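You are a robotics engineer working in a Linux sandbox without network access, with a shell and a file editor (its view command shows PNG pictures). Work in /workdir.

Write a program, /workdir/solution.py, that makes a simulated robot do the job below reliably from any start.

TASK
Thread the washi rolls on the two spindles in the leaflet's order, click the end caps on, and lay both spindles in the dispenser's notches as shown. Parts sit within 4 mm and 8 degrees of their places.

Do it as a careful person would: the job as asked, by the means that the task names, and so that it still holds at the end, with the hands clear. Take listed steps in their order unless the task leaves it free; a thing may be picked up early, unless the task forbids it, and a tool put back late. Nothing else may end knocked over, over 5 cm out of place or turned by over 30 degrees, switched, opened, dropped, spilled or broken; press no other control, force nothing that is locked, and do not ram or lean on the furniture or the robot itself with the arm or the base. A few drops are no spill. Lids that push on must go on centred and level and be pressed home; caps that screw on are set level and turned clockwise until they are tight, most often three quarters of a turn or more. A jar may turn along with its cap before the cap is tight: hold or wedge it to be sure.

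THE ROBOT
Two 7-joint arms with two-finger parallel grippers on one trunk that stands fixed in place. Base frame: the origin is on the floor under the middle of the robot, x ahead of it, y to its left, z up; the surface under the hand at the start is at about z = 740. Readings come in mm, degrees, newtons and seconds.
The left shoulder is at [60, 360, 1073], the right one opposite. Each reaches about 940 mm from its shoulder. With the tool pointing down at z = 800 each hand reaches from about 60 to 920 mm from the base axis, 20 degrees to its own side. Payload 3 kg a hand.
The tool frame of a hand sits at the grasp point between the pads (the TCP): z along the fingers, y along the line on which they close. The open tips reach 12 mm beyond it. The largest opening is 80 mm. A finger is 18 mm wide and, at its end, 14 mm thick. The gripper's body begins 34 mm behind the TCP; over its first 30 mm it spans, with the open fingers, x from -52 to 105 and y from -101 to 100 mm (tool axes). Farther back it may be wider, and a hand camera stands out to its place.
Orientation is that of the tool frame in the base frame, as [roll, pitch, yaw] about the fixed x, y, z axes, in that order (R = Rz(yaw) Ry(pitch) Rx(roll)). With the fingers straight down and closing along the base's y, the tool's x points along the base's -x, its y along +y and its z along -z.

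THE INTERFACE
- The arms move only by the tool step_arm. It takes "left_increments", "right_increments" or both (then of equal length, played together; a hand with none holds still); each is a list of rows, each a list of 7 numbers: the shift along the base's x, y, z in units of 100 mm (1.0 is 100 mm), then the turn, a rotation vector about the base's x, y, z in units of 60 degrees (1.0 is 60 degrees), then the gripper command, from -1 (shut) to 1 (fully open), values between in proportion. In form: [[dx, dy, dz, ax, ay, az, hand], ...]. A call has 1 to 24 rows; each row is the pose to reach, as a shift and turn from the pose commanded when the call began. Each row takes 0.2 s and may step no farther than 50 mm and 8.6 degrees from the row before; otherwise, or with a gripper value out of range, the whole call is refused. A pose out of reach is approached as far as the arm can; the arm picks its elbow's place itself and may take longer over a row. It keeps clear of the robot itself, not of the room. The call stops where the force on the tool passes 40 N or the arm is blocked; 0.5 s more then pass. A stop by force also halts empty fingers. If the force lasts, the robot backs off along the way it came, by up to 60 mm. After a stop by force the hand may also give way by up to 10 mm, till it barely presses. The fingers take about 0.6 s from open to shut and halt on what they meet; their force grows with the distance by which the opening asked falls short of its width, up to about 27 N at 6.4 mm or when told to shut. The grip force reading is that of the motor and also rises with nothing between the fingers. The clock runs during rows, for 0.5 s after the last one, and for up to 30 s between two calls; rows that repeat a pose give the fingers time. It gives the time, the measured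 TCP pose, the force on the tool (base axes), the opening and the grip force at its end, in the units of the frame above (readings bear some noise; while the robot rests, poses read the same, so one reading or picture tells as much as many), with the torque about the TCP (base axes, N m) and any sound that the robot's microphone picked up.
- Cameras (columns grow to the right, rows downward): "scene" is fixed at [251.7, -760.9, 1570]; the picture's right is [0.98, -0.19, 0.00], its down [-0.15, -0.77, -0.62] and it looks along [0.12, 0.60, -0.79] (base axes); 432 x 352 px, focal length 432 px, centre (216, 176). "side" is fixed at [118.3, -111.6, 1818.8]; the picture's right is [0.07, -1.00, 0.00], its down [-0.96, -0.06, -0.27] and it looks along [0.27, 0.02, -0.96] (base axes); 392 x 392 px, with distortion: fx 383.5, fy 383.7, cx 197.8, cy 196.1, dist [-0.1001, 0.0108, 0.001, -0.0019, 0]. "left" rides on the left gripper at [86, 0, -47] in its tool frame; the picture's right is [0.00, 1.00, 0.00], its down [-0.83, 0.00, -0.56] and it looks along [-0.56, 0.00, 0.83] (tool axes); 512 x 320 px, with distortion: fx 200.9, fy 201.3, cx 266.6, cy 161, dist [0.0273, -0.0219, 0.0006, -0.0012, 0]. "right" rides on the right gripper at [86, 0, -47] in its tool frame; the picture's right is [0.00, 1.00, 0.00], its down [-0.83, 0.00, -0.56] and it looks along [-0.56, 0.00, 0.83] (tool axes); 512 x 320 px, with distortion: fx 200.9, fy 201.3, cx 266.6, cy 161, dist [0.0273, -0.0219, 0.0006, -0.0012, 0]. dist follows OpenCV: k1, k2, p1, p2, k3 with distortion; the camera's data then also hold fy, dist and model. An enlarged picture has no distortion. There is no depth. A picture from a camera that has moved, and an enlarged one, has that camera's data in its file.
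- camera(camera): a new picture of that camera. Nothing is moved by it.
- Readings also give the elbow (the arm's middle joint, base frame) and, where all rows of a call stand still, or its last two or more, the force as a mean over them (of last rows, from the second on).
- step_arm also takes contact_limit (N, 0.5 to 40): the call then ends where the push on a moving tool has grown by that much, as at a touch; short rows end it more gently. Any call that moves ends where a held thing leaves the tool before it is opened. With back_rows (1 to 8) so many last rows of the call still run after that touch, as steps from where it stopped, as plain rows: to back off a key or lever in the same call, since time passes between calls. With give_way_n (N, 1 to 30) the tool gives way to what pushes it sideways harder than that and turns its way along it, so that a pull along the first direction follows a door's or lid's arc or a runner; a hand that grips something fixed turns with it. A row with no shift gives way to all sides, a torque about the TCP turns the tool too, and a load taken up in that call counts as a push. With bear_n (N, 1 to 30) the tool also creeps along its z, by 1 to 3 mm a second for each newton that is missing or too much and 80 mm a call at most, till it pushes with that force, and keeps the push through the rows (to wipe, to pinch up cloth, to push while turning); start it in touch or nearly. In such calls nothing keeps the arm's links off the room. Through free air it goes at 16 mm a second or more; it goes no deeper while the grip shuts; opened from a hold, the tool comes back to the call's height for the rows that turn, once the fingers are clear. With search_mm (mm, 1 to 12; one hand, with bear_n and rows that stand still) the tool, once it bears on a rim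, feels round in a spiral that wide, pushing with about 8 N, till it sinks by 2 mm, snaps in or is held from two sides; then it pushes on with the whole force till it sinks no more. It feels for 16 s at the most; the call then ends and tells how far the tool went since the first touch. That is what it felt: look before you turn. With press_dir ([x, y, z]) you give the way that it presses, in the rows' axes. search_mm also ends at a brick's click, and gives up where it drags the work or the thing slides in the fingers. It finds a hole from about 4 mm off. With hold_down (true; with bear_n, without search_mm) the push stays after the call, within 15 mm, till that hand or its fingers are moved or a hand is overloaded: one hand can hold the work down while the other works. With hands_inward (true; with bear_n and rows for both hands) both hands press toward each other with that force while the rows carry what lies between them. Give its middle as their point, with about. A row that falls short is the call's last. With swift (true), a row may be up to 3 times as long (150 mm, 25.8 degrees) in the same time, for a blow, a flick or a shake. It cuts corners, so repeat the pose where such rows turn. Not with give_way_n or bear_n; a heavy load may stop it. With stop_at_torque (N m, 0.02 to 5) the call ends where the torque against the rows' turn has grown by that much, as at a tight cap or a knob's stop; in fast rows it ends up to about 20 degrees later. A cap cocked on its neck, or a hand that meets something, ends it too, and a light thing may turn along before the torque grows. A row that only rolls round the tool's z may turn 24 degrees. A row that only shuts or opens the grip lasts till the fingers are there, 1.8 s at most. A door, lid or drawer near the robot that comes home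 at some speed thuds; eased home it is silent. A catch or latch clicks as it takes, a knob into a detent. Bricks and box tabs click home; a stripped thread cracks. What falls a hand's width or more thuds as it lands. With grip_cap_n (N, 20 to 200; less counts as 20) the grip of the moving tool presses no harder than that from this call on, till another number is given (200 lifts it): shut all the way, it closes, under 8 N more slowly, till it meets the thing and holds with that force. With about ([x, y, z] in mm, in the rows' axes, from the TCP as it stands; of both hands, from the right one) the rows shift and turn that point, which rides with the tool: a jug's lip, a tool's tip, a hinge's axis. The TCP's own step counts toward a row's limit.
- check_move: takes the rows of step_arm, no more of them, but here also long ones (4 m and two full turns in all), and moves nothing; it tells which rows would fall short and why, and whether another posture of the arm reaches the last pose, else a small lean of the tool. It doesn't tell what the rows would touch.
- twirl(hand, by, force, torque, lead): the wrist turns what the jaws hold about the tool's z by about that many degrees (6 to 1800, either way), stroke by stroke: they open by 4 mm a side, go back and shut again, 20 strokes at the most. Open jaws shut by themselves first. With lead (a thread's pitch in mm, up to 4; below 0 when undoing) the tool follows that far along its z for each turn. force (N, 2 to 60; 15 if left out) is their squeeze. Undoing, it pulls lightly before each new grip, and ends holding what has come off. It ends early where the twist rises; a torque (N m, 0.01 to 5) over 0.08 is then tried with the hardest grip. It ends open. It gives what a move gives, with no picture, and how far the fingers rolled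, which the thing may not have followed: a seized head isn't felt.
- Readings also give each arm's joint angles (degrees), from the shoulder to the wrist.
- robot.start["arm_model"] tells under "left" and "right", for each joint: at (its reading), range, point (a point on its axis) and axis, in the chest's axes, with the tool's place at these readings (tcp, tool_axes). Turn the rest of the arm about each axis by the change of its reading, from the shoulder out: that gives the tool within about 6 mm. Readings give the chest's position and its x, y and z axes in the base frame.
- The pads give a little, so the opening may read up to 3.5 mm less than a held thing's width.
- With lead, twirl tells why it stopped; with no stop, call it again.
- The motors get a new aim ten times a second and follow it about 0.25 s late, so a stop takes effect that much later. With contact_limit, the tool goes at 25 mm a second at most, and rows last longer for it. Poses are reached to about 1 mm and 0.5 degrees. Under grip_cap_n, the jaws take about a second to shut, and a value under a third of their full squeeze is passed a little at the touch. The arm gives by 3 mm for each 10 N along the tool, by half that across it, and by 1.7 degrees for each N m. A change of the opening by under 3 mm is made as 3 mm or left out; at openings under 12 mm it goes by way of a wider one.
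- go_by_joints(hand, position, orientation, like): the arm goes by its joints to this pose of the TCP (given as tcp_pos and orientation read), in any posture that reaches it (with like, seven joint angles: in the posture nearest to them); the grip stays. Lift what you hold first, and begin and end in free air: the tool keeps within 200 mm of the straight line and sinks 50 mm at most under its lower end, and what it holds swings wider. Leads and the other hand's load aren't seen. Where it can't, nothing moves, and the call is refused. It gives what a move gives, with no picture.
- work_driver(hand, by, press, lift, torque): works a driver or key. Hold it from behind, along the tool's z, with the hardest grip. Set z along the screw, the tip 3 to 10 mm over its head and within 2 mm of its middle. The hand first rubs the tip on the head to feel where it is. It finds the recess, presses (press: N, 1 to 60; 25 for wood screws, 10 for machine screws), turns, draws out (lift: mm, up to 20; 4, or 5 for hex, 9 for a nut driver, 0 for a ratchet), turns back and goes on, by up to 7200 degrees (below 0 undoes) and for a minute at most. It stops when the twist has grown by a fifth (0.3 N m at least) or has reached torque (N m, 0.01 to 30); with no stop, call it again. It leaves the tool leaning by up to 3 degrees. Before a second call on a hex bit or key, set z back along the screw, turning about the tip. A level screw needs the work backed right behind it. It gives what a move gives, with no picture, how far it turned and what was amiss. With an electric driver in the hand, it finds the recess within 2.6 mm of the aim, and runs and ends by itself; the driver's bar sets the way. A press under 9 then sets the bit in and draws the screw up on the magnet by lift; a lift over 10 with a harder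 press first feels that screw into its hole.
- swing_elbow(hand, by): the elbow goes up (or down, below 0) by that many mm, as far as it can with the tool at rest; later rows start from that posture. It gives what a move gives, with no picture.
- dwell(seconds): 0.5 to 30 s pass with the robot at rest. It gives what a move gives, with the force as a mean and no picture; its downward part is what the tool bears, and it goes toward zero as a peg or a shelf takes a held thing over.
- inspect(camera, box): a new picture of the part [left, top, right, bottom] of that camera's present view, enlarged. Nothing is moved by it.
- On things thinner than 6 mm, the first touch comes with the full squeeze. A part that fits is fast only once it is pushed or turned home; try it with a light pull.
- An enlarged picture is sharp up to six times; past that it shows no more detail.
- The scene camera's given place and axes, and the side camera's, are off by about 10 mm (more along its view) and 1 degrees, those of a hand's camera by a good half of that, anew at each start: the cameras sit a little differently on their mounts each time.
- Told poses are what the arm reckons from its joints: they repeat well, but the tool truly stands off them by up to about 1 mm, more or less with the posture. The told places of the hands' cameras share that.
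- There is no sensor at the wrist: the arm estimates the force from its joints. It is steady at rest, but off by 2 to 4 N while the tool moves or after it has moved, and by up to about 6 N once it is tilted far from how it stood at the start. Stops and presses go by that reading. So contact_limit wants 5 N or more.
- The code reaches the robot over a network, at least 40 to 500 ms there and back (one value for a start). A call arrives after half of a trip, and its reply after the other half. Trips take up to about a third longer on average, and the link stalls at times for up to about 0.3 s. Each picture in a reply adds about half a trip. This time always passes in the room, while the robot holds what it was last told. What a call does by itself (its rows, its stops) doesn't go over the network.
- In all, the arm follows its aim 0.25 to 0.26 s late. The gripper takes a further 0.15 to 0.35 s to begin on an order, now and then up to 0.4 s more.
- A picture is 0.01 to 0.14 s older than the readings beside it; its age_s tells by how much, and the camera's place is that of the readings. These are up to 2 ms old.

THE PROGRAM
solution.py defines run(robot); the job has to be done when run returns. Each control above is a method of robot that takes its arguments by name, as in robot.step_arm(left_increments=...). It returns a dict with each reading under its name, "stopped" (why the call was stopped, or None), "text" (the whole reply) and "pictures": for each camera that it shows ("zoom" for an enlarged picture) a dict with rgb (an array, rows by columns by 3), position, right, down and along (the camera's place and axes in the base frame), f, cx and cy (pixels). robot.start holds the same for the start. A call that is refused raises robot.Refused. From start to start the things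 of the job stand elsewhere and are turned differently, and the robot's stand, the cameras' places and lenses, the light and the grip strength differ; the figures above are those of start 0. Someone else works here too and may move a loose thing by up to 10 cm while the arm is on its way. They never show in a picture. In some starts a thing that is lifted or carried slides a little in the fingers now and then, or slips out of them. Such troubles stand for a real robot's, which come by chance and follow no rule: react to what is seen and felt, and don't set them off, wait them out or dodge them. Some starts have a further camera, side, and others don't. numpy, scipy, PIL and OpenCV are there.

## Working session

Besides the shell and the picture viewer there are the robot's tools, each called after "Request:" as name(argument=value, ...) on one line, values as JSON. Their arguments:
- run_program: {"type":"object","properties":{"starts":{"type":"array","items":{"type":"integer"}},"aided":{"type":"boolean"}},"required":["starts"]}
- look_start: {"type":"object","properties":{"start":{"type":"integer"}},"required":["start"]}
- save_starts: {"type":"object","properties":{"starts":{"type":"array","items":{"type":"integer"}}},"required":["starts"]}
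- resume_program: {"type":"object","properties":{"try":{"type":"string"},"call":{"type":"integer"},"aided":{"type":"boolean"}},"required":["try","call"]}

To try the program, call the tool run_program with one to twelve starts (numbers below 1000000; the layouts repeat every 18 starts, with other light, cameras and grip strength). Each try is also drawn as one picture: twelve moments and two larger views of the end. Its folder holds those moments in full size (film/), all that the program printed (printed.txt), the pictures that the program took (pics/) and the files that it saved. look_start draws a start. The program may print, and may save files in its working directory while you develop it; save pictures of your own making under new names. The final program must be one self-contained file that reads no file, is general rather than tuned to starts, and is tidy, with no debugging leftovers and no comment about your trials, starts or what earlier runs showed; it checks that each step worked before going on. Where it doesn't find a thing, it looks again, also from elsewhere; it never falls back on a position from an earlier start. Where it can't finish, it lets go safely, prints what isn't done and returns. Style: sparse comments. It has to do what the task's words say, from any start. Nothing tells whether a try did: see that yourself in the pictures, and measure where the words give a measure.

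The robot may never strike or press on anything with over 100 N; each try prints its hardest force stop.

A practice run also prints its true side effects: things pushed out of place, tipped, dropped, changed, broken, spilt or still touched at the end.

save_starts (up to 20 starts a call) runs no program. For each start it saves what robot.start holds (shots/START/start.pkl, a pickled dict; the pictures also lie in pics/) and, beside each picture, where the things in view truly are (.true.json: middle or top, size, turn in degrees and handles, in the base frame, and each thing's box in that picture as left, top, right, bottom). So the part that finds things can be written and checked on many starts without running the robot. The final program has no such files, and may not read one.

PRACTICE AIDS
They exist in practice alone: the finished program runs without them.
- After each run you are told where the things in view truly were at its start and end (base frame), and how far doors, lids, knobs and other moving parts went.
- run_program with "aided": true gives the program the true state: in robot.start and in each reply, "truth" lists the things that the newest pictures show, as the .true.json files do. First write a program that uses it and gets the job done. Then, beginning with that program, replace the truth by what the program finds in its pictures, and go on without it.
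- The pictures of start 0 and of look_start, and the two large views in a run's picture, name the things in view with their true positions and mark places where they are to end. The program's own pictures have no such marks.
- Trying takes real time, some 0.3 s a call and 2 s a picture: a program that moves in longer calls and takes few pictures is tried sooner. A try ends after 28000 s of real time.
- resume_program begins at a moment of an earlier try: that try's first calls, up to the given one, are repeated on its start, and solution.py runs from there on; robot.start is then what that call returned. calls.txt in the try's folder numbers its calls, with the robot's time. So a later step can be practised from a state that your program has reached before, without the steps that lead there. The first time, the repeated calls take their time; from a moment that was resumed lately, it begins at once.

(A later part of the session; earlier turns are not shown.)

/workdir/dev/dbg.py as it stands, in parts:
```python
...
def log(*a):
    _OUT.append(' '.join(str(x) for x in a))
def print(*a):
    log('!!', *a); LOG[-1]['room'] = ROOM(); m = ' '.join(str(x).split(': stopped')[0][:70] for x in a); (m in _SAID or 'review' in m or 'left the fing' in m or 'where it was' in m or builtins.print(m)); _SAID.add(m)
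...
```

View /workdir/runs/020_start1811/film.png

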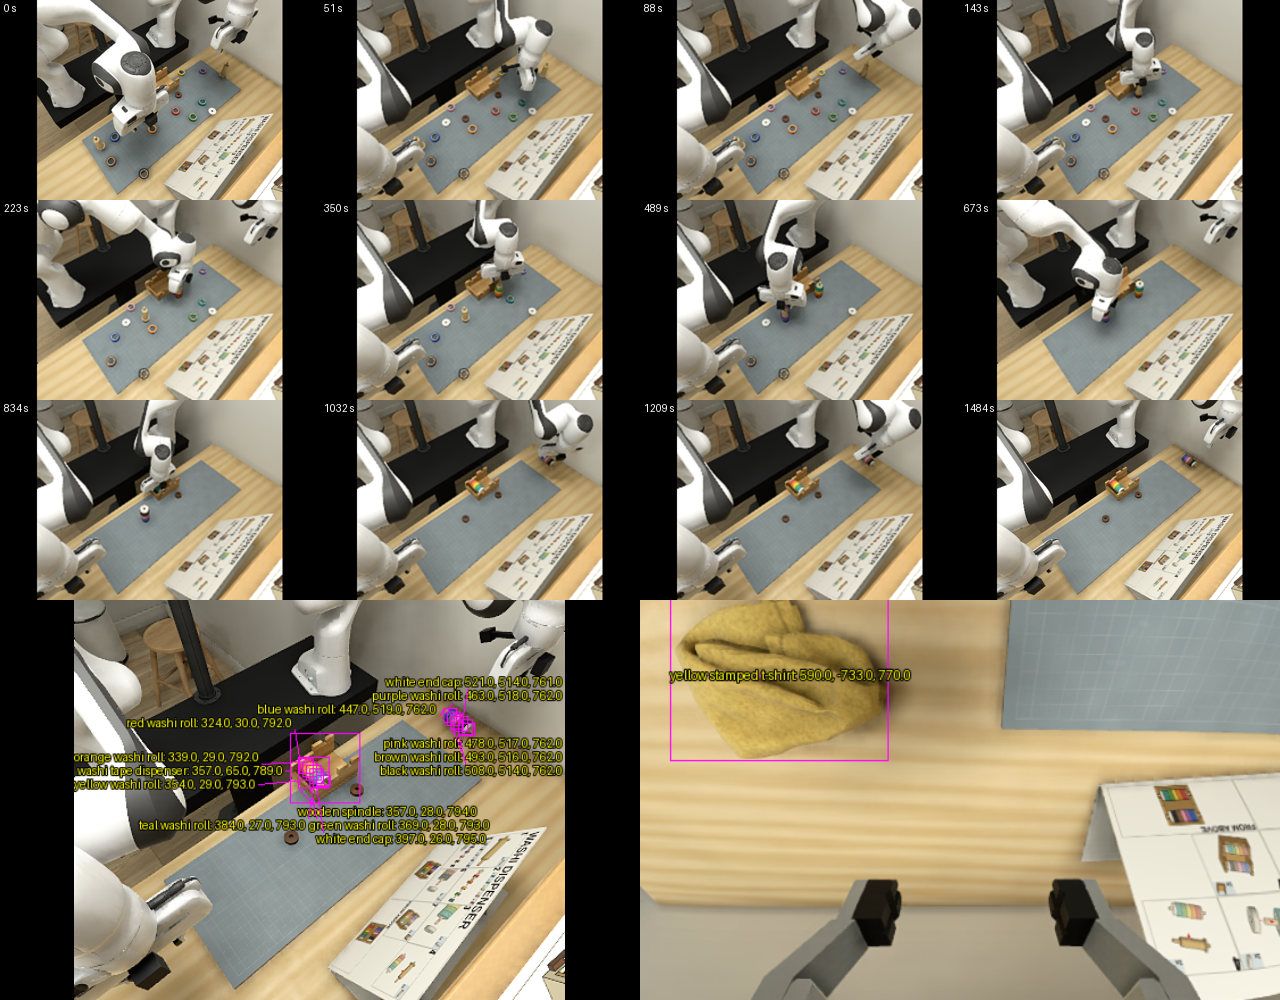

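```bash
cd /workdir; sed -n '900,$p' runs/020_start1811/log.txt | grep -v "fallen" | sed -n '/not found: spindle/,/#791/p' | cut -c1-200 | tail -120
```

```text
      fit recover pic297 L6 [477.9 499.  736.8] ax[-1.6 -2.8 57.2] d[2.9 5.4 0.1] s=0.13
      fit recover pic297 L6 [534.1 486.  782.1] ax[-56.6  -3.6  -8.3] d[0.4 2.3 2.9] s=0.08
      fit recover pic297 L6 [406.6 478.9 771.4] ax[57.2  3.1  2.3] d[ 3.3 -1.   4. ] s=0.10
      fit recover pic297 L6 [443.3 494.6 864. ] ax[ 14.7 -11.6 -54.2] d[ 1.9 -3.3  0.1] s=0.09
      fit recover pic297 L6 [475.7 455.3 744. ] ax[-12.2  20.7  52. ] d[-3.1 -2.  -1.1] s=0.03
      fit recover pic297 L6 [430.7 472.1 830.1] ax[ 38.9  20.  -37. ] d[ 5.8 -3.3  3.9] s=0.12
      fit recover pic297 L6 [522.2 514.2 747.5] ax[-42.1 -16.9  34.9] d[-2.9  2.5 -2.6] s=0.09
      fit recover pic297 L6 [477.8 499.9 721.8] ax[-2.1 -3.  57.2] d[ 2.9  6.4 -0.9] s=0.14
      fit recover pic297 L6 [436.  482.2 822.8] ax[ 42.7  16.1 -34.6] d[0.4 0.2 1.7] s=0.16
   #755 l t1374 [558.8, 179.9, 986.2] [180, -30, -180] Fz0.0 w24.1 J[22, 19, -6, 102, 9, 86, 13]  
      fit identify pic299 ROLL [531.2 501.9 740.2] ax[ 0.   0.  57.3] d[-0.  -1.9 -0.1] s=0.05
      fit identify pic300 ROLL [410.7  31.7 807.7] ax[-0.  -0.2 57.3] d[-2.   0.2  0. ] s=0.12
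   #759 l t1381 [481.7, 468.8, 902.8] [-180, 10, -80] Fz-0.9 w24.1 J[7, -1, -20, 149, -19, 33, 104]  
   #761 l t1387 [486.4, 459.5, 900.0] [-180, -20, 115] Fz-1.3 w24.1 J[10, 2, -19, 143, -27, 43, -51]  
      fit recover pic302 L6 [533.4 448.6 779.1] ax[-56.6   4.7   7.4] d[ 0.8 -6.7  8.5] s=0.12
      fit recover pic302 L6 [419.3 457.4 792.7] ax[57.  -3.6 -5.2] d[ 1.5 -0.  -0.3] s=0.15
      fit recover pic302 L6 [538.6 461.9 780.9] ax[-46.   18.3  28.8] d[-0.5  0.2  0.8] s=0.09
      fit recover pic302 L6 [446.7 498.5 840. ] ax[ 45.6 -18.1 -29.7] d[ 0.4 -0.2 -1. ] s=0.08
      fit recover pic302 L6 [445.  472.5 842.9] ax[ 24.4  19.2 -48.2] d[0.7 2.  0.5] s=0.10
      fit recover pic302 L6 [493.3 509.8 744.3] ax[-23.5 -17.6  49.2] d[-2.  -0.6 -0.6] s=0.08
      fit recover pic302 L6 [467.9 491.1 735.6] ax[ 0.9  0.5 57.3] d[-1.9  0.6  0.4] s=0.09
      fit recover pic302 L6 [526.7 450.  781.5] ax[-56.8   4.1   6.3] d[ 1.  -5.5  9.6] s=0.12
      fit recover pic302 L6 [425.3 458.8 795.8] ax[56.2 -5.7 -9.6] d[0.6 1.5 4.1] s=0.15
      fit recover pic302 L6 [534.2 469.9 776.8] ax[-44.5  14.1  33.2] d[ 0.6  6.1 -7. ] s=0.09
      fit recover pic302 L6 [452.4 497.3 836.9] ax[ 45.1 -19.1 -29.8] d[ 0.5  0.8 -0.5] s=0.08
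      fit recover pic302 L6 [447.  475.3 837.6] ax[ 25.1  18.1 -48.2] d[-0.3  2.4  1. ] s=0.10
      fit recover pic302 L6 [488.  511.  753.6] ax[-21.6 -22.   48.3] d[-4.2  3.   2.8] s=0.08
      fit recover pic302 L6 [463.9 488.7 740.7] ax[ 3.4  2.  57.2] d[-5.9 -1.8 -1.5] s=0.07
      fit recover pic302 L6 [542.  449.7 775.1] ax[-56.3   3.   10.5] d[ 2.5 -5.5  5.9] s=0.09
      fit recover pic302 L6 [410.6 458.5 794.5] ax[56.9 -4.  -5.8] d[-0.4  1.   0.1] s=0.16
      fit recover pic302 L6 [547.  458.5 778.3] ax[-46.6  19.7  26.8] d[ 2.3 -0.9  1.8] s=0.08
      fit recover pic302 L6 [440.4 502.3 846.5] ax[ 44.6 -17.3 -31.5] d[-0.4  1.3  1.8] s=0.08
      fit recover pic302 L6 [443.4 467.4 852.7] ax[ 21.9  21.  -48.6] d[ 2.2 -0.7  4.4] s=0.10
      fit recover pic302 L6 [497.8 513.9 738.9] ax[-24.6 -18.9  48.2] d[-0.5  1.2 -0.3] s=0.10
      fit recover pic302 L6 [467.6 490.9 726.6] ax[ 1.2  0.4 57.3] d[-2.2  0.5 -1.6] s=0.08
      fit recover pic302 L6 [525.7 450.8 783.3] ax[-56.9   3.7   5.2] d[-1.   0.4  0.7] s=0.13
   #763 l t1391 [544.5, 407.4, 923.2] [180, -23, 146] Fz-0.6 w24.1 J[18, 12, -20, 125, -10, 62, -29]  
   #764 l t1393 [596.2, 340.2, 946.5] [-180, -26, 176] Fz0.1 w24.1 J[19, 22, -18, 106, 5, 78, -5]  
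   #765 l t1395 [637.9, 259.6, 969.5] [-180, -28, -153] Fz0.0 w24.1 J[19, 27, -17, 94, 21, 85, 22]  
   #766 l t1396 [659.3, 191.7, 985.6] [180, -30, -130] Fz0.0 w24.1 J[22, 27, -16, 93, 32, 80, 44]  
   #768 l t1401 [590.3, 339.8, 948.6] [180, -12, -120] Fz0.3 w24.1 J[23, 10, -25, 124, 18, 54, 47]  
   #769 l t1402 [489.7, 446.6, 911.3] [180, 6, -110] Fz-0.2 w24.1 J[20, -3, -31, 150, -13, 30, 71]  
   #770 l t1404 [460.9, 465.3, 902.0] [-180, 10, -107] Fz-1.1 w24.1 J[15, -6, -31, 155, -27, 26, 81]  
   #772 l t1409 [479.1, 457.1, 899.7] [180, -20, 116] Fz-0.2 w24.1 J[26, 1, -34, 145, -27, 42, -50]  
      fit recover pic305 L6 [403.5 448.8 781.5] ax[ 53.7  15.7 -12.3] d[ 6.1 -4.2  4.4] s=0.08
      fit recover pic305 L6 [512.7 479.9 757. ] ax[-54.3 -14.6  11.1] d[ 0.7  7.7 -7.2] s=0.08
      fit recover pic305 L6 [398.7 438.4 762.3] ax[47.4 20.1 25.1] d[ 2.9 -9.   2.8] s=0.11
      fit recover pic305 L6 [495.4 486.2 804.9] ax[-47.6 -24.4 -20.5] d[-1.   7.6 -5.5] s=0.07
      fit recover pic305 L6 [432.7 469.5 838. ] ax[ 28.8  18.9 -45.8] d[-0.8  0.5 -2.5] s=0.11
      fit recover pic305 L6 [491.1 510.1 742.8] ax[-27.4 -20.2  46.1] d[ 1.8  2.1 -2.5] s=0.13
      fit recover pic305 L6 [458.4 486.5 731.6] ax[ 0.3  1.5 57.3] d[-2.9 -2.  -2.8] s=0.13
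      fit recover pic305 L6 [404.8 454.7 775.5] ax[55.8 10.6 -7.8] d[ 0.5  0.6 -0.9] s=0.06
      fit recover pic305 L6 [506.4 472.3 765.5] ax[-56.  -10.4   6.1] d[1.1 1.2 0.5] s=0.05
      fit recover pic305 L6 [400.6 447.2 764.9] ax[50.3 19.8 19. ] d[-1.3 -2.1  2.4] s=0.10
      fit recover pic305 L6 [488.7 477.  807.2] ax[-48.5 -19.7 -23.2] d[-1.7  0.2 -0.2] s=0.06
      fit recover pic305 L6 [434.9 472.4 834.3] ax[ 28.8  18.8 -45.8] d[-1.9  1.  -0.4] s=0.12
      fit recover pic305 L6 [484.  505.6 751.5] ax[-25.9 -19.9  47.1] d[-1.9  0.   0.6] s=0.09
      fit recover pic305 L6 [458.6 488.8 740.6] ax[ 0.3 -0.2 57.3] d[-2.8  0.3 -0.7] s=0.12
      fit recover pic305 L6 [390.2 450.6 777.9] ax[55.9 10.6 -6.5] d[-0.4 -1.1 -0.1] s=0.06
      fit recover pic305 L6 [520.5 476.6 760.6] ax[-55.8 -10.7   7.7] d[ 1.5  3.2 -2.8] s=0.06
      fit recover pic305 L6 [390.9 435.9 759.2] ax[48.5 21.8 21.3] d[ 1.1 -9.6  2.7] s=0.09
      fit recover pic305 L6 [503.3 488.3 808.2] ax[-48.8 -22.5 -20. ] d[ 0.9  7.8 -5.2] s=0.07
      fit recover pic305 L6 [431.2 465.2 846.8] ax[ 27.4  20.  -46.1] d[ 1.  -1.5  0.7] s=0.13
      fit recover pic305 L6 [492.5 512.3 741.6] ax[-28.1 -20.3  45.6] d[-0.   2.   2.1] s=0.13
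      fit recover pic305 L6 [456.4 488.3 726.2] ax[ 2.6  0.1 57.2] d[-5.  -0.2 -1.1] s=0.09
      fit recover pic305 L6 [458.5 486.9 731.6] ax[ 0.3  1.4 57.3] d[0.  0.3 0. ] s=0.13
   #774 l t1414 [366.2, 73.3, 986.2] [180, -30, -180] Fz-0.4 w24.1 J[46, -1, -10, 131, 17, 75, 27]  
   #776 l t1419 [457.4, 466.4, 900.8] [-180, 10, -107] Fz-0.9 w24.1 J[11, -6, -27, 156, -26, 26, 80]  
   #778 l t1424 [475.4, 458.0, 899.4] [180, -20, 115] Fz-1.2 w24.1 J[22, 0, -30, 146, -28, 42, -50]  
      fit recover pic308 L6 [379.4 484.1 812. ] ax[57.3 -1.3  0.8] d[-0.2 -0.8 -0.3] s=0.16
      fit recover pic308 L6 [497.6 480.5 814.2] ax[-57.3   1.8  -0.3] d[ 1.3  3.5 -2.7] s=0.12
      fit recover pic308 L6 [385.8 463.9 806.6] ax[ 55.1   5.3 -14.8] d[ 0.6 -1.6  3.1] s=0.05
      fit recover pic308 L6 [499.6 478.8 771.1] ax[-54.5  -6.7  16.5] d[ 0.6  6.3 -6.2] s=0.04
      fit recover pic308 L6 [424.1 471.4 834.7] ax[ 32.7  18.9 -43.1] d[-1.   1.3 -1.1] s=0.11
      fit recover pic308 L6 [492.5 508.9 746. ] ax[-31.8 -19.5  43.5] d[3.2 0.9 0.3] s=0.11
      fit recover pic308 L6 [459.2 489.2 730.1] ax[-0.6 -0.2 57.3] d[ 2.   0.2 -2.2] s=0.13
      fit recover pic308 L6 [385.7 485.5 810.6] ax[57.2 -2.6  1.9] d[-0.9  1.1 -1.9] s=0.17
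      fit recover pic308 L6 [491.  479.7 814.2] ax[-57.2   2.9  -0.6] d[ 1.8  2.2 -2.4] s=0.13
      fit recover pic308 L6 [395.4 465.1 803.9] ax[ 54.    7.6 -17.7] d[ 3.4 -0.8  2. ] s=0.06
      fit recover pic308 L6 [490.5 480.3 773.3] ax[-52.9 -10.9  19. ] d[-1.7  8.2 -5.6] s=0.04
      fit recover pic308 L6 [432.7 470.9 833.1] ax[ 28.8  20.2 -45.3] d[ 3.8 -1.5  2.6] s=0.14
      fit recover pic308 L6 [487.5 506.2 752. ] ax[-32.7 -18.4  43.3] d[2.  0.5 0.9] s=0.09
      fit recover pic308 L6 [459.2 489.6 736.8] ax[-0.7 -0.6 57.3] d[ 2.   0.5 -2.4] s=0.13
      fit recover pic308 L6 [375.8 488.1 808.1] ax[57.1 -3.8  3.3] d[ 3.2  2.8 -3.9] s=0.15
      fit recover pic308 L6 [502.3 480.5 814.1] ax[-57.3   1.6  -0.2] d[-1.  4. -3.] s=0.13
      fit recover pic308 L6 [379.6 466.1 803.2] ax[ 56.4   1.6 -10.2] d[ 1.3  1.1 -1.9] s=0.05
      fit recover pic308 L6 [506.  480.2 767.5] ax[-53.7  -7.7  18.3] d[ 0.2  7.3 -8.2] s=0.05
      fit recover pic308 L6 [421.5 465.1 842.9] ax[ 31.8  19.7 -43.4] d[ 0.2 -2.7  1.6] s=0.09
      fit recover pic308 L6 [495.3 511.9 740.9] ax[-32.  -19.4  43.4] d[2.1 1.6 0.6] s=0.13
      fit recover pic308 L6 [460.3 489.2 722.4] ax[-1.8  0.1 57.3] d[ 3.   0.2 -2.9] s=0.09
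      fit recover pic308 L6 [502.8 480.4 814.3] ax[-57.2   3.   -2.2] d[ 0.3  0.2 -0.2] s=0.14
   #780 l t1430 [626.7, 68.9, 986.0] [-180, -30, 180] Fz-1.0 w24.1 J[36, 41, -20, 70, 22, 99, 15]  
   #782 l t1436 [478.4, 470.8, 904.3] [-180, 10, -79] Fz-0.3 w24.1 J[36, -3, -50, 149, -22, 33, 105]  
   #784 l t1442 [483.8, 462.1, 901.9] [180, -20, 116] Fz-0.5 w24.1 J[53, 2, -61, 144, -24, 42, -53]  
      fit recover pic311 L6 [414.  467.7 794.3] ax[56.5  9.5  1.3] d[-0.1  5.4 -1.6] s=0.10
      fit recover pic311 L6 [526.6 486.5 794.7] ax[-56.4 -10.2   1.4] d[-1.9 -0.2 -3.2] s=0.07
      fit recover pic311 L6 [463.7 500.3 742.6] ax[-1.6 -6.1 57. ] d[-1.9 12.1 -1.3] s=0.12
      fit recover pic311 L6 [459.7 489.9 860.2] ax[  2.6   2.1 -57.2] d[ 3.8  3.5 -0.3] s=0.08
      fit recover pic311 L6 [445.3 476.7 847.4] ax[ 22.   17.1 -50.1] d[2.5 1.  1.5] s=0.11
      fit recover pic311 L6 [489.2 512.8 745.9] ax[-23.4 -17.6  49.2] d[-1.4  2.8  1.2] s=0.09
      fit recover pic311 L6 [459.5 495.7 735.6] ax[ 3.7 -1.2 57.2] d[-7.1  2.8 -1.1] s=0.11
      fit recover pic311 L6 [416.9 465.2 799.6] ax[56.1 11.3 -3.7] d[-4.   1.5  3.6] s=0.09
      fit recover pic311 L6 [521.8 487.2 797.8] ax[-56.  -12.1  -1.1] d[0.2 1.9 0. ] s=0.08
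      fit recover pic311 L6 [466.4 493.3 749.4] ax[-4.2 -1.5 57.1] d[ 1.3  5.3 -1.5] s=0.07
      fit recover pic311 L6 [459.3 489.5 853. ] ax[  4.    0.2 -57.2] d[ 2.8  3.  -0.5] s=0.11
      fit recover pic311 L6 [445.4 478.  839.1] ax[ 23.2  18.5 -49. ] d[-0.2  0.3 -0.7] s=0.11
      fit recover pic311 L6 [484.9 510.1 754.4] ax[-20.6 -18.9  50. ] d[-2.8  2.2  3.7] s=0.08
      fit recover pic311 L6 [459.5 493.8 744.2] ax[ 4.5  0.4 57.1] d[-7.1  1.   0.5] s=0.10
      fit recover pic311 L6 [406.1 464.1 796.1] ax[56.2 11.2  0.6] d[-1.1  3.3  0.3] s=0.11
      fit recover pic311 L6 [536.2 488.3 794.5] ax[-56.4 -10.2   1.4] d[ 0.9  0.1 -3.6] s=0.07
      fit recover pic311 L6 [466.1 485.8 736.2] ax[-2.8  1.7 57.2] d[-0.2 -2.5 -0.8] s=0.07
      fit recover pic311 L6 [458.2 491.  866.9] ax[  4.    1.7 -57.1] d[ 2.9  4.7 -0.5] s=0.10
      fit recover pic311 L6 [441.  470.7 854.3] ax[ 22.9  18.8 -49. ] d[ 1.1 -3.   2.4] s=0.10
      fit recover pic311 L6 [491.3 512.5 737. ] ax[-21.9 -15.   50.8] d[-2.1  0.5 -1.7] s=0.12
      fit recover pic311 L6 [459.4 495.6 731.6] ax[ 4.5 -1.4 57.1] d[-7.3  2.7  1.8] s=0.10
      fit recover pic311 L6 [491.2 512.5 737.1] ax[-22.  -15.   50.8] d[-0.1 -0.   0.1] s=0.12
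   #786 l t1447 [485.6, 21.2, 985.9] [180, -30, 180] Fz-1.4 w24.1 J[69, 24, -41, 102, 29, 88, 17]  
   #788 l t1453 [456.9, 466.4, 901.1] [-180, 10, -107] Fz-0.4 w24.1 J[41, -10, -58, 155, -37, 29, 89]  
   #789s l t1454 [457.0, 466.4, 901.1] [-180, 10, -107] Fz-0.3 w24.1 J[41, -10, -58, 155, -37, 29, 88]  
   #791 l t1458 [464.2, 462.7, 900.6] [180, -2, -162] Fz-0.5 w24.1 J[64, -19, -82, 150, -31, 38, 26] stopped in row 9 (left hand): the arm was blocked (forearm on something outside) {'the left forearm
```

```bash
cd /workdir; python3 - <<'E'
import glob,re
import numpy as np
rows=[]
for f in sorted(glob.glob('runs/01[4-9]*/log.txt')+glob.glob('runs/02*/log.txt')):
    worst=[]
    for l in open(f):
        m=re.match(r'\s+#(\d+)(\w?) ([lr]) t\d+ \[(.*?)\] \[(.*?)\].*J\[(.*?)\]',l)
        if m:
            J=eval(m[6]); 
            if m[3]=='l': worst.append((J[2],m[1],m[4],J))
    w=min(worst)
    print(f[5:-8],w)
E
```

```text
014_start0 (-13, '112', '471.5, 223.7, 929.3', (17, 9, -13, 131, 38, 74, -148))
014_start6 (-19, '98', '359.4, 220.8, 930.6', (26, -8, -19, 153, 37, 67, -147))
014_start9 (-18, '124', '458.1, 378.7, 996.6', (14, -15, -18, 145, -2, 59, 19))
015_start1008 (-12, '1', '559.9, 341.0, 1059.7', (15, -7, -12, 128, -1, 58, 3))
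015_start10089 (-3, '1', '559.3, 395.3, 1059.7', (0, -7, -3, 128, 0, 58, -3))
015_start2017 (-7, '117', '559.7, 371.5, 1059.6', (6, -7, -7, 128, -1, 58, 0))
015_start3026 (-5, '454', '559.6, 510.2, 1060.3', (-11, -3, -5, 124, 0, 59, -16))
015_start4035 (-15, '100', '531.0, 357.3, 992.6', (13, 3, -15, 124, 7, 71, 14))
015_start5044 (-30, '288', '560.0, 365.8, 1059.9', (30, -8, -30, 128, -5, 58, 2))
015_start6053 (-12, '1', '559.5, 563.3, 1060.4', (-9, 0, -12, 121, 0, 59, -22))
015_start7062 (-18, '522', '559.5, 484.4, 1059.6', (4, -5, -18, 125, -1, 59, -12))
015_start8071 (-7, '1', '560.0, 515.6, 1060.3', (-9, -3, -7, 124, 0, 59, -16))
015_start9080 (-7, '1', '559.9, 442.7, 1059.7', (-1, -6, -7, 127, 0, 58, -8))
016_start1018 (-31, '529', '560.2, 314.8, 1059.5', (37, -8, -31, 128, -4, 59, 8))
016_start2027 (-11, '509', '560.6, 395.1, 1059.7', (7, -7, -11, 128, -1, 58, -2))
016_start3036 (-19, '515', '560.6, 454.5, 1059.1', (8, -5, -19, 126, -2, 58, -9))
016_start4035 (-16, '100', '559.9, 353.1, 1059.1', (17, -7, -16, 129, -2, 58, 2))
016_start4045 (-3, '1', '559.2, 304.5, 1060.2', (10, -7, -3, 128, 0, 58, 6))
016_start5054 (-5, '160', '560.1, 434.2, 1060.4', (-3, -6, -5, 127, 0, 58, -8))
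016_start6063 (-40, '652', '559.6, 402.6, 1059.4', (37, -9, -40, 128, -7, 58, 0))
016_start7072 (-2, '155', '559.9, 347.8, 1060.3', (3, -7, -2, 128, 0, 58, 1))
016_start8071 (-11, '518', '560.2, 516.1, 1060.1', (-6, -3, -11, 124, 0, 59, -16))
016_start8081 (-17, '223', '559.3, 385.3, 1059.3', (14, -7, -17, 128, -2, 58, -1))
017_start1018 (-27, '566', '610.1, 314.6, 1059.3', (31, 1, -27, 118, 1, 60, 3))
017_start1800 (0, '1', '609.3, 329.4, 1060.5', (2, 1, 0, 118, 0, 60, 3))
017_start1803 (-11, '180', '609.9, 352.3, 1060.4', (12, 1, -11, 118, 0, 60, 0))
017_start1806 (-19, '349', '610.6, 484.3, 1060.7', (6, 3, -19, 115, 1, 60, -13))
017_start1809 (-9, '110', '462.6, 377.8, 993.5', (6, -13, -9, 144, 0, 58, 16))
017_start1812 (-5, '1', '610.5, 448.7, 1060.7', (-3, 2, -5, 117, 0, 60, -9))
017_start4045 (-16, '420', '610.2, 323.5, 1061.0', (19, 1, -16, 118, 0, 60, 3))
017_start6063 (-22, '557', '610.9, 401.4, 1060.3', (17, 1, -22, 118, 0, 60, -5))
018_start1800 (-5, '139', '609.3, 333.4, 1060.6', (7, 0, -5, 119, 0, 59, 2))
018_start1803 (-14, '148', '610.8, 350.5, 1060.1', (15, 1, -14, 118, 0, 60, 0))
018_start1809 (-7, '1', '609.8, 388.8, 1060.5', (4, 1, -7, 118, 0, 60, -3))
018_start1812 (-9, '171', '609.8, 455.7, 1059.9', (0, 2, -9, 117, 0, 60, -9))
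019_start1800 (0, '1', '609.3, 329.4, 1060.5', (2, 1, 0, 118, 0, 60, 3))
019_start1801 (-7, '201', '609.6, 369.9, 1060.4', (6, 0, -7, 119, 0, 59, -1))
019_start1804 (-50, '675', '674.6, 174.5, 907.5', (66, 33, -50, 121, -50, 14, -75))
019_start1806 (-18, '663', '610.3, 484.7, 1060.0', (4, 3, -18, 115, 1, 60, -13))
019_start1807 (-13, '663', '609.4, 515.1, 1060.1', (-3, 4, -13, 114, 1, 61, -17))
019_start1809 (-7, '1', '609.6, 388.5, 1060.4', (4, 1, -7, 118, 0, 60, -3))
019_start1810 (-11, '1051', '610.1, 314.6, 1060.4', (15, 1, -11, 118, 0, 60, 4))
019_start1812 (-5, '1', '610.5, 448.7, 1060.7', (-3, 2, -5, 117, 0, 60, -9))
020_start1802 (-4, '493', '609.7, 510.0, 1060.2', (-10, 4, -4, 114, 0, 60, -15))
020_start1805 (-10, '310', '609.5, 565.9, 1059.6', (-11, 7, -10, 111, 1, 61, -21))
020_start1808 (-10, '48', '392.2, 292.5, 898.1', (20, -16, -10, 166, -5, 29, -95))
020_start1810 (-29, '552', '610.4, 314.5, 1060.1', (34, 1, -29, 118, 1, 60, 4))
020_start1811 (-83, '792', '464.2, 463.3, 900.2', (64, -19, -83, 150, -31, 38, 26))
020_start1813 (-10, '1', '609.6, 323.5, 1060.3', (14, 1, -10, 118, 0, 60, 3))
020_start1814 (-6, '189', '609.6, 435.1, 1059.6', (-1, 1, -6, 118, 0, 60, -7))
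020_start1815 (-31, '609', '609.8, 404.1, 1060.2', (26, 1, -31, 118, 1, 60, -5))
```

View /workdir/runs/020_start1813/film.png

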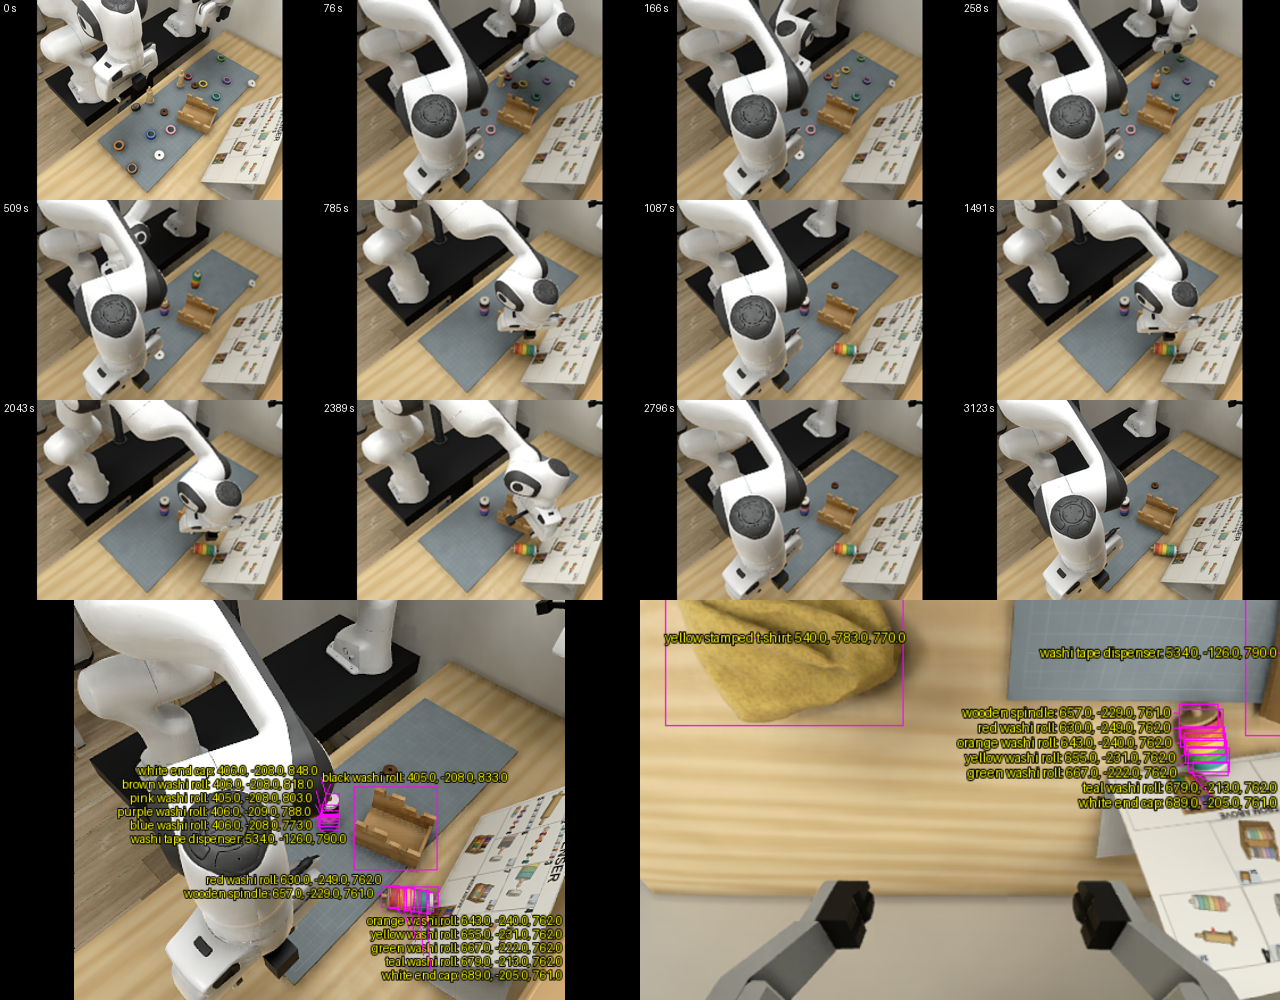

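```bash
cd /workdir; cat dev/p6_find.py; cat dev/t_rec4.py
```

```text
# ---------------------------------------------------------------- finding things

MAT_HALF, MAT_THICK, TABLE = np.array([155.0, 420.0]), 9.0, 740.0
MAT_CORNERS = [(x * MAT_HALF[0], y * MAT_HALF[1], 0) for x, y in ((-1, -1), (-1, 1), (1, 1), (1, -1))]
MAT = Blocks([((*-MAT_HALF, -MAT_THICK), (*MAT_HALF, 0))], list(zip(MAT_CORNERS, np.roll(MAT_CORNERS, -1, 0))), 15)
LEAFLET_HALF, LEAFLET_SLOPE = 210.0, 1.37
LEAFLET_RIM = [(x, side * LEAFLET_HALF, x * LEAFLET_SLOPE) for x, side in ((80, -1), (0, -1), (0, 1), (80, 1))]
LEAFLET = Blocks([((0, -LEAFLET_HALF, -2), (80, LEAFLET_HALF, -1))], list(zip(LEAFLET_RIM, LEAFLET_RIM[1:])), 8)


class Plan:
    """A level grid of points round a pose, on which pictures are laid out as seen from above."""

    def __init__(self, frame, half, cell):
        self.frame, self.cell = frame, cell
        x, y = (np.arange(-h, h + 1e-6, cell) for h in half)
        self.local = np.stack(np.broadcast_arrays(x[:, None], y[None], 0.0), -1)
        self.points = frame(self.local)

    def lay(self, view, height, image=None):
        uv = view.project(self.points + height * UP)
        return view.sample(uv, image), view.sample(uv, view.free) > 0.99

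    def kernel(self, radius):
        n = int(np.ceil(radius / self.cell))
        return np.meshgrid(*[np.arange(-n, n + 1) * self.cell] * 2, indexing="ij")

    def peaks(self, score, apart, least):
        size = 2 * int(apart / self.cell) + 1
        top = (score >= cv2.dilate(score, np.ones((size, size), np.uint8))) & (score > least)
        return sorted(((float(score[i, j]), self.points[i, j], (i, j)) for i, j in zip(*np.nonzero(top))), key=lambda t: -t[0])


def blur(image, kernel):
    return cv2.filter2D(image.astype(np.float32), -1, (kernel / kernel.sum()).astype(np.float32), borderType=cv2.BORDER_CONSTANT)


def warmth(rgb):
    return (rgb[..., 0] - rgb[..., 2]) / (rgb[..., 0] + rgb[..., 2] + 20)


def find_rectangle(plan, field, half, yaws, border):
    """The place and yaw where the field is highest inside a rectangle and lowest round it, and how clearly (0 to 1)."""
    x, y = plan.kernel(norm(half) + border)
    best = (-9, None)
    for yaw in yaws:
        out = (abs(np.stack([x, y], -1) @ rot_z(yaw)[:2, :2]) - half).max(-1)
        score = blur(field, out < -border) + blur(field, (out > -border) & (out < 0)) - 2 * blur(field, (out > 0) & (out < border))
        i = np.unravel_index(score.argmax(), score.shape)
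        best = max(best, (score[i] / 4, Pose(plan.points[i], plan.frame.R @ rot_z(yaw))), key=lambda t: t[0])
    return best[1], float(best[0])


def coolness(plan, views, least):
    """-1 where the pictures show the wooden table, 1 where they show something well over least less warm."""
    cool, seen = np.zeros((2, *plan.points.shape[:2]))
    for view in views:
        warm, ok = plan.lay(view, 0, warmth(view.smooth))
        if ok.sum() > 500:
            wood = np.percentile(warm[ok], 80)
            cool, seen = cool + ok * np.clip((wood - warm - least) / (0.7 * least), -1, 1), seen + ok
    return cool / np.maximum(seen, 1)


def find_mat(views):
    """The blue-grey board on the wooden table."""
    plan = Plan(Pose([600, 0, TABLE + MAT_THICK]), (450, 800), 6.0)
    return find_rectangle(plan, coolness(plan, views, 0.17), MAT_HALF, np.arange(-15, 15.1, 1.5), 40)


def find_leaflet(views, mat):
    """The middle of the foot of the leaflet, which leans back behind the board, and how clearly it is seen."""
    plan = Plan(mat * Pose([MAT_HALF[0] + 125, 0, -MAT_THICK]), (120, 480), 4.0)
    band, _ = find_rectangle(plan, coolness(plan, views, 0.12), (20, LEAFLET_HALF), np.arange(-16, 16.1, 1), 16)
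    return fit(views, LEAFLET, band * Pose([-20, 0, 0]), (10, 20, 0.01, 0.01, 0.01, 2), (12, 6, 3))


def wood_hull(plan, views, height):
    """1 where every view shows wood at that height, -1 where one doesn't, 0 where too few reach."""
    hull, seen = 1, np.zeros(plan.points.shape[:2])
    on_mat = (abs(plan.local[..., :2]) < MAT_HALF).all(-1)
    for view in views:
        warm, ok = plan.lay(view, height, warmth(view.smooth))
        if (ok & on_mat).sum() > 300:
            wood = np.clip((warm - np.percentile(warm[ok & on_mat], 30) - 0.14) / 0.08, -1, 1)
            hull, seen = np.minimum(hull, np.where(ok, wood, 1)), seen + ok
    return np.where(seen >= 2, hull, np.minimum(hull, 0))


def find_dispenser(views, mat):
    """Poses that the dispenser may have."""
    plan = Plan(mat, MAT_HALF + 60, 3.0)
    hull = wood_hull(plan, views, 6) * (abs(plan.local[..., :2]) < MAT_HALF - 6).all(-1)
    pose, _ = find_rectangle(plan, hull, DISPENSER_HALF, np.arange(0, 180, 4), 15)
    poses = [pose * Pose(R=rot_z(yaw)) for yaw in (0, 180)]
    return poses + [pose * Pose(R=rot_z(yaw)) * Pose([x, y, 0]) for yaw in (90, 270) for x in (-17, 17) for y in (-17, 17)]


def find_spindles(views, mat):
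    """Poses that a bare, upright spindle may have."""
    plan, score = Plan(mat, MAT_HALF + 130, 2.0), 0
    for radius, height in ((20, 17), (14, 91), (5, 116)):
        fields, seen = zip(*(edge_field(plan, view, height) for view in views))
        score = score + circle_score(plan, sum(fields) / (sum(seen) + 0.7), radius) / 3
    wood = (wood_hull(plan, views, 30) > 0) & (wood_hull(plan, views, 70) > 0)
    return [Pose(p) for _, p, _ in plan.peaks((score * wood).astype(np.float32), 20, 0.1)[:6]]


def edge_field(plan, view, height):
    """Twice the direction of the picture's edges at that height as a complex number, and where the picture reaches."""
    image, seen = plan.lay(view, height)
    image = np.sqrt(image + 8)
    slope = sum(k * cv2.Sobel(image, cv2.CV_32F, *d, scale=1 / 8 / plan.cell) for k, d in ((1, (0, 1)), (1j, (1, 0))))
    seen = cv2.erode(seen.astype(np.uint8), np.ones((3, 3), np.uint8))
    return seen * (slope ** 2).sum(2) / ((abs(slope) ** 2).sum(2) + 0.09), seen


def circle_score(plan, field, radius):
    x, y = plan.kernel(radius + 4)
    ring = np.exp(-0.5 * ((np.hypot(x, y) - radius) / 0.9) ** 2)
    kernel = ring * np.exp(2j * np.arctan2(y, x)) / ring.sum()
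    return sum(cv2.filter2D(part(field).astype(np.float32), -1, part(kernel).astype(np.float32)) for part in (np.real, np.imag))


def find_discs(view, ground, half=MAT_HALF + 130):
    """Where rolls, caps or sockets seem to lie on level ground, the clearest first."""
    plan = Plan(ground, half, 1.5)
    ring = functools.partial(circle_score, plan, edge_field(plan, view, 13)[0])
    return [(score, p) for score, p, _ in plan.peaks(np.maximum(ring(22) + ring(15.7), ring(19.5) + ring(5.4)) / 2, 20, 0.36)]


def strangeness(view, mat, known, dark):
    """1 where a picture shows something that isn't known, below 0 at bare table, board or dispenser, else 0.

    What is merely darker may be a shadow, and counts only in the search for a dark thing."""
    def pixels(points):
        return view.project(points).round().astype(np.int32)

    labels = np.zeros((view.height, view.width), np.uint8)
    cv2.fillPoly(labels, [pixels(mat(MAT.points * [1.2, 1.3, 0] + [8, 0, -MAT_THICK]))], 1)
    cv2.fillPoly(labels, [pixels(mat(MAT.points))], 2)
    near = cv2.dilate((labels == 2).astype(np.uint8), np.ones((31, 31), np.uint8)) > 0
    for shape, pose in sorted(known, key=lambda t: t[0] is not DISPENSER):
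        for piece in shape.pieces:
            cv2.fillConvexPoly(labels, cv2.convexHull(pixels(pose(piece))), 3 * (shape is DISPENSER))
    labels[(cv2.morphologyEx(labels, cv2.MORPH_GRADIENT, np.ones((4, 4), np.uint8)) > 0) | (view.free < 1)] = 0
    shade, field = np.log(view.smooth + 10), np.zeros(labels.shape, np.float32)
    limits = {1: (0.16, 0.16, 0.16, 0.4, 0.45), 2: (0.14, 0.14, 0.14, 0.4, 0.6), 3: (0.5, 0.22, 0.1, 0.8, 2)}
    for label, (warmer, cooler, greener, lighter, darker) in limits.items():
        if (near & (labels == label)).any():
            change = shade[labels == label] - np.median(shade[near & (labels == label)], 0)
            warm, green, light = (change @ axis for axis in ([0.71, 0, -0.71], [-0.41, 0.82, -0.41], [1 / 3] * 3))
            tint = np.hypot(warm / np.where(warm > 0, warmer, cooler), green / greener)
            odd = np.max([tint, light / lighter, np.minimum(-light / darker, 1 + dark)], 0)
            field[labels == label] = np.clip(3 * (odd - 1), -0.5 if label == 3 else -1, 1)
    return field


def covered(views, fields, points):
    return np.mean([view.sample(view.project(points), field) for view, field in zip(views, fields)], 0)


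def find_fallen(views, fields, shape, places, sway=1.0):
    """The pose, about one of the places, in which a shape best covers what is strange in the pictures, and how well.

    With a small sway, its axis stays nearly level."""
    merit, random = functools.partial(covered, views, fields), np.random.default_rng(len(views))
    body = np.vstack([shape.filling[:30], shape.skin[::2]]) - shape.middle
    middles = places[np.argsort(-merit(places[None])[0])[:200].repeat(10)]
    angles = random.uniform([90 - 90 * sway, 0], [90 + 90 * sway, 360], (len(middles), 2))
    turns = Rotation.from_euler("yz", angles, degrees=True)
    for spread in np.geomspace(10, 0.7, 12):
        middles = middles + random.normal(0, spread, middles.shape)
        turns = Rotation.from_rotvec(random.normal(0, spread / shape.size, middles.shape) * [sway, sway, 1]) * turns
        points = body @ turns.inv().as_matrix()
        middles[:, 2] = np.maximum(middles[:, 2], TABLE + 3 - points[..., 2].min(1))
        scores = merit(middles[:, None] + points).mean(1)
        best = np.argsort(-scores)[:200].repeat(10)
        middles, turns = middles[best], turns[best]
    axis = turns[0].apply(UP)
    return along(middles[0] - axis * shape.length / 2, axis), scores.max()


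def calibrate(mount, views, roll):
    """Corrects a camera's mount so that all its views of one roll agree. Gives the roll and the misfit (mm)."""
    face, level, error = UP * ROLL.length, TABLE + MAT_THICK + ROLL.length, np.inf
    for reaches in ((12, 8, 5, 3, 1.5, 0.8), (4, 2, 1, 0.8), (1.5, 0.8)):
        sights = []
        for view in views:
            near = [roll.moved(p - roll.p) for _, p in find_discs(view, roll) if norm(p - roll.p) < 25] if reaches[0] > 5 else []
            pose, score = fit([view], ROLL, (near + [roll])[0], (10, 10, 10, 4, 4, 1), reaches)
            if score > 0.45:
                sights.append((view, view.camera.inv()(pose(face)), pose.axis))
        if len(sights) < 5:
            return roll, np.inf

        def errors(x):
            gaps = []
            for view, sight, _ in sights:
                gap = sight - (view.told * Pose().nudged(x[:6])).inv()(x[6:])
                gaps.append(gap - 0.85 * unit(sight) * (gap @ unit(sight)))
            return np.r_[np.concatenate(gaps), x[:3] / 60, x[3:6] / 6, np.tanh((x[8] - level) / 3)]

        best = least_squares(errors, np.r_[np.zeros(6), roll(face)])
        mount[0] = Pose().nudged(best.x[:6])
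        axis = unit(np.mean([s[2] for s in sights], 0))
        roll, error = along(best.x[6:] - ROLL.length * axis, axis), abs(best.fun[:-7]).max()
    return roll, error


def face_colour(view, pose, radius, height, others=()):
    """The middling colour along a circle on a part's upper face."""
    points = pose(circle(radius, height, 60))
    uv = view.project(points)
    uv = uv[view.holds(uv) & ~view.hidden(points, others)]
    return np.median(view.sample(uv, view.rgb), 0) if len(uv) > 4 else np.ones(3)


def cap_whiteness(views, shape, pose):
    """How white a full spindle is where its cap should be."""
    return sum(face_colour(view, pose, CAP.radius + 0.3, SHOULDER + 4, [(shape, pose)]).min() for view in views)


def tape_misfits(view, pose, others=()):
    """How far a roll's colour, beside its white core, is from each of the kit's."""
    def tone(share):
        return np.r_[np.subtract(share, min(share)) / (np.ptp(share) + 0.1), 0.8 * max(share)]

    tape, core = (face_colour(view, pose, radius, ROLL.length, others) for radius in (19.3, 15.75))
    core = core + (25 if core.min() > 250 else 1)  # a burnt-out core is brighter than it reads
    return {name: norm(tone(tape / core) - tone(share)) for name, share in TAPES.items()}
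from env import *
import time, multiprocessing as mp
def openlog(d):
    L=Log.__new__(Log); L.dir=d; L.meta=pickle.load(open(d+'/views.pkl','rb'))
    L.files=[f for f in sorted(glob.glob(d+'/pics/*.png'),key=lambda f:int(os.path.basename(f).split('_')[0])) if not os.path.basename(f).startswith('000')]
    return L
cases=[]
for d in sorted(glob.glob('/workdir/runs/01[1-9]*'))+sorted(glob.glob('/workdir/runs/02*')):
    try: L=openlog(d)
    except Exception: continue
    first=None
    for k,m in enumerate(L.meta):
        if first and m['tag']=='recover':
            fits=[x for x in m['fits'] if x[0]==first[0]]
            if fits and (b:=max(fits,key=lambda x:x[3]))[3]>0.56:
                cases.append((d,first,Pose(b[1],b[2])(shape_of(first[0]).middle))); first=None
        for f in m.get('fallen',[])[:1]:
            if len(f[4])==3: first=f
def first_of(d,after): 
    return next(f for k,m in enumerate(openlog(d).meta) if k>after for f in m.get('fallen',[]))
R='/workdir/runs/'
cases+=[(R+'019_start1810',first_of(R+'019_start1810',220),np.array([463,-114,812.])),(R+'019_start1812',first_of(R+'019_start1812',109),np.array([479,90,814.])),
 (R+'017_start1809',first_of(R+'017_start1809',105),np.array([527,-5,770.])),(R+'017_start1800',first_of(R+'017_start1800',160),np.array([411,-112,770.]))]
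old=strangeness
exec(open('/tmp/new_strange.py').read())
def one(c):
    d,f,true=c; L=openlog(d); room=f[5]; mat=Pose(*room['mat']); shape=shape_of(f[0])
    others=[(shape_of(s),Pose(*p)) for n,s,p,l in room['parts'] if p]
    name,last=next((n,l) for n,s,p,l in room['parts'] if not p and s==f[0] and l is not None)
    views=[L.view(k) for k in f[4]]; out=[]
    random=np.random.default_rng(3); places=mat(random.uniform([-215,-540,0],[190,540,110],(300000,3)))
    places=places[norm((places-last)[:,:2],axis=1)<max(180,norm((true-last)[:2])+30)][:32000]
    for fn in (lambda v:old(v,mat,others),lambda v:strangeness(v,mat,others,name=='black roll')):
        g,m=find_fallen(views,[fn(v) for v in views],shape,places); out.append((norm(g(shape.middle)-true),m))
    return d.split('/')[-1],name,f[0],out
with mp.Pool(4) as pool: res=pool.map(one,cases)
for r in res:
    if max(o[0] for o in r[3])>15 or min(o[1] for o in r[3])<.3: print(*r[:3],' | '.join(f'{e:4.0f} {m:.2f}' for e,m in r[3]))
print(len(res),[sum(r[3][i][0]<25 and r[3][i][1]>.15 for r in res) for i in (0,1)],[round(np.median([r[3][i][0] for r in res]),1) for i in (0,1)])
```

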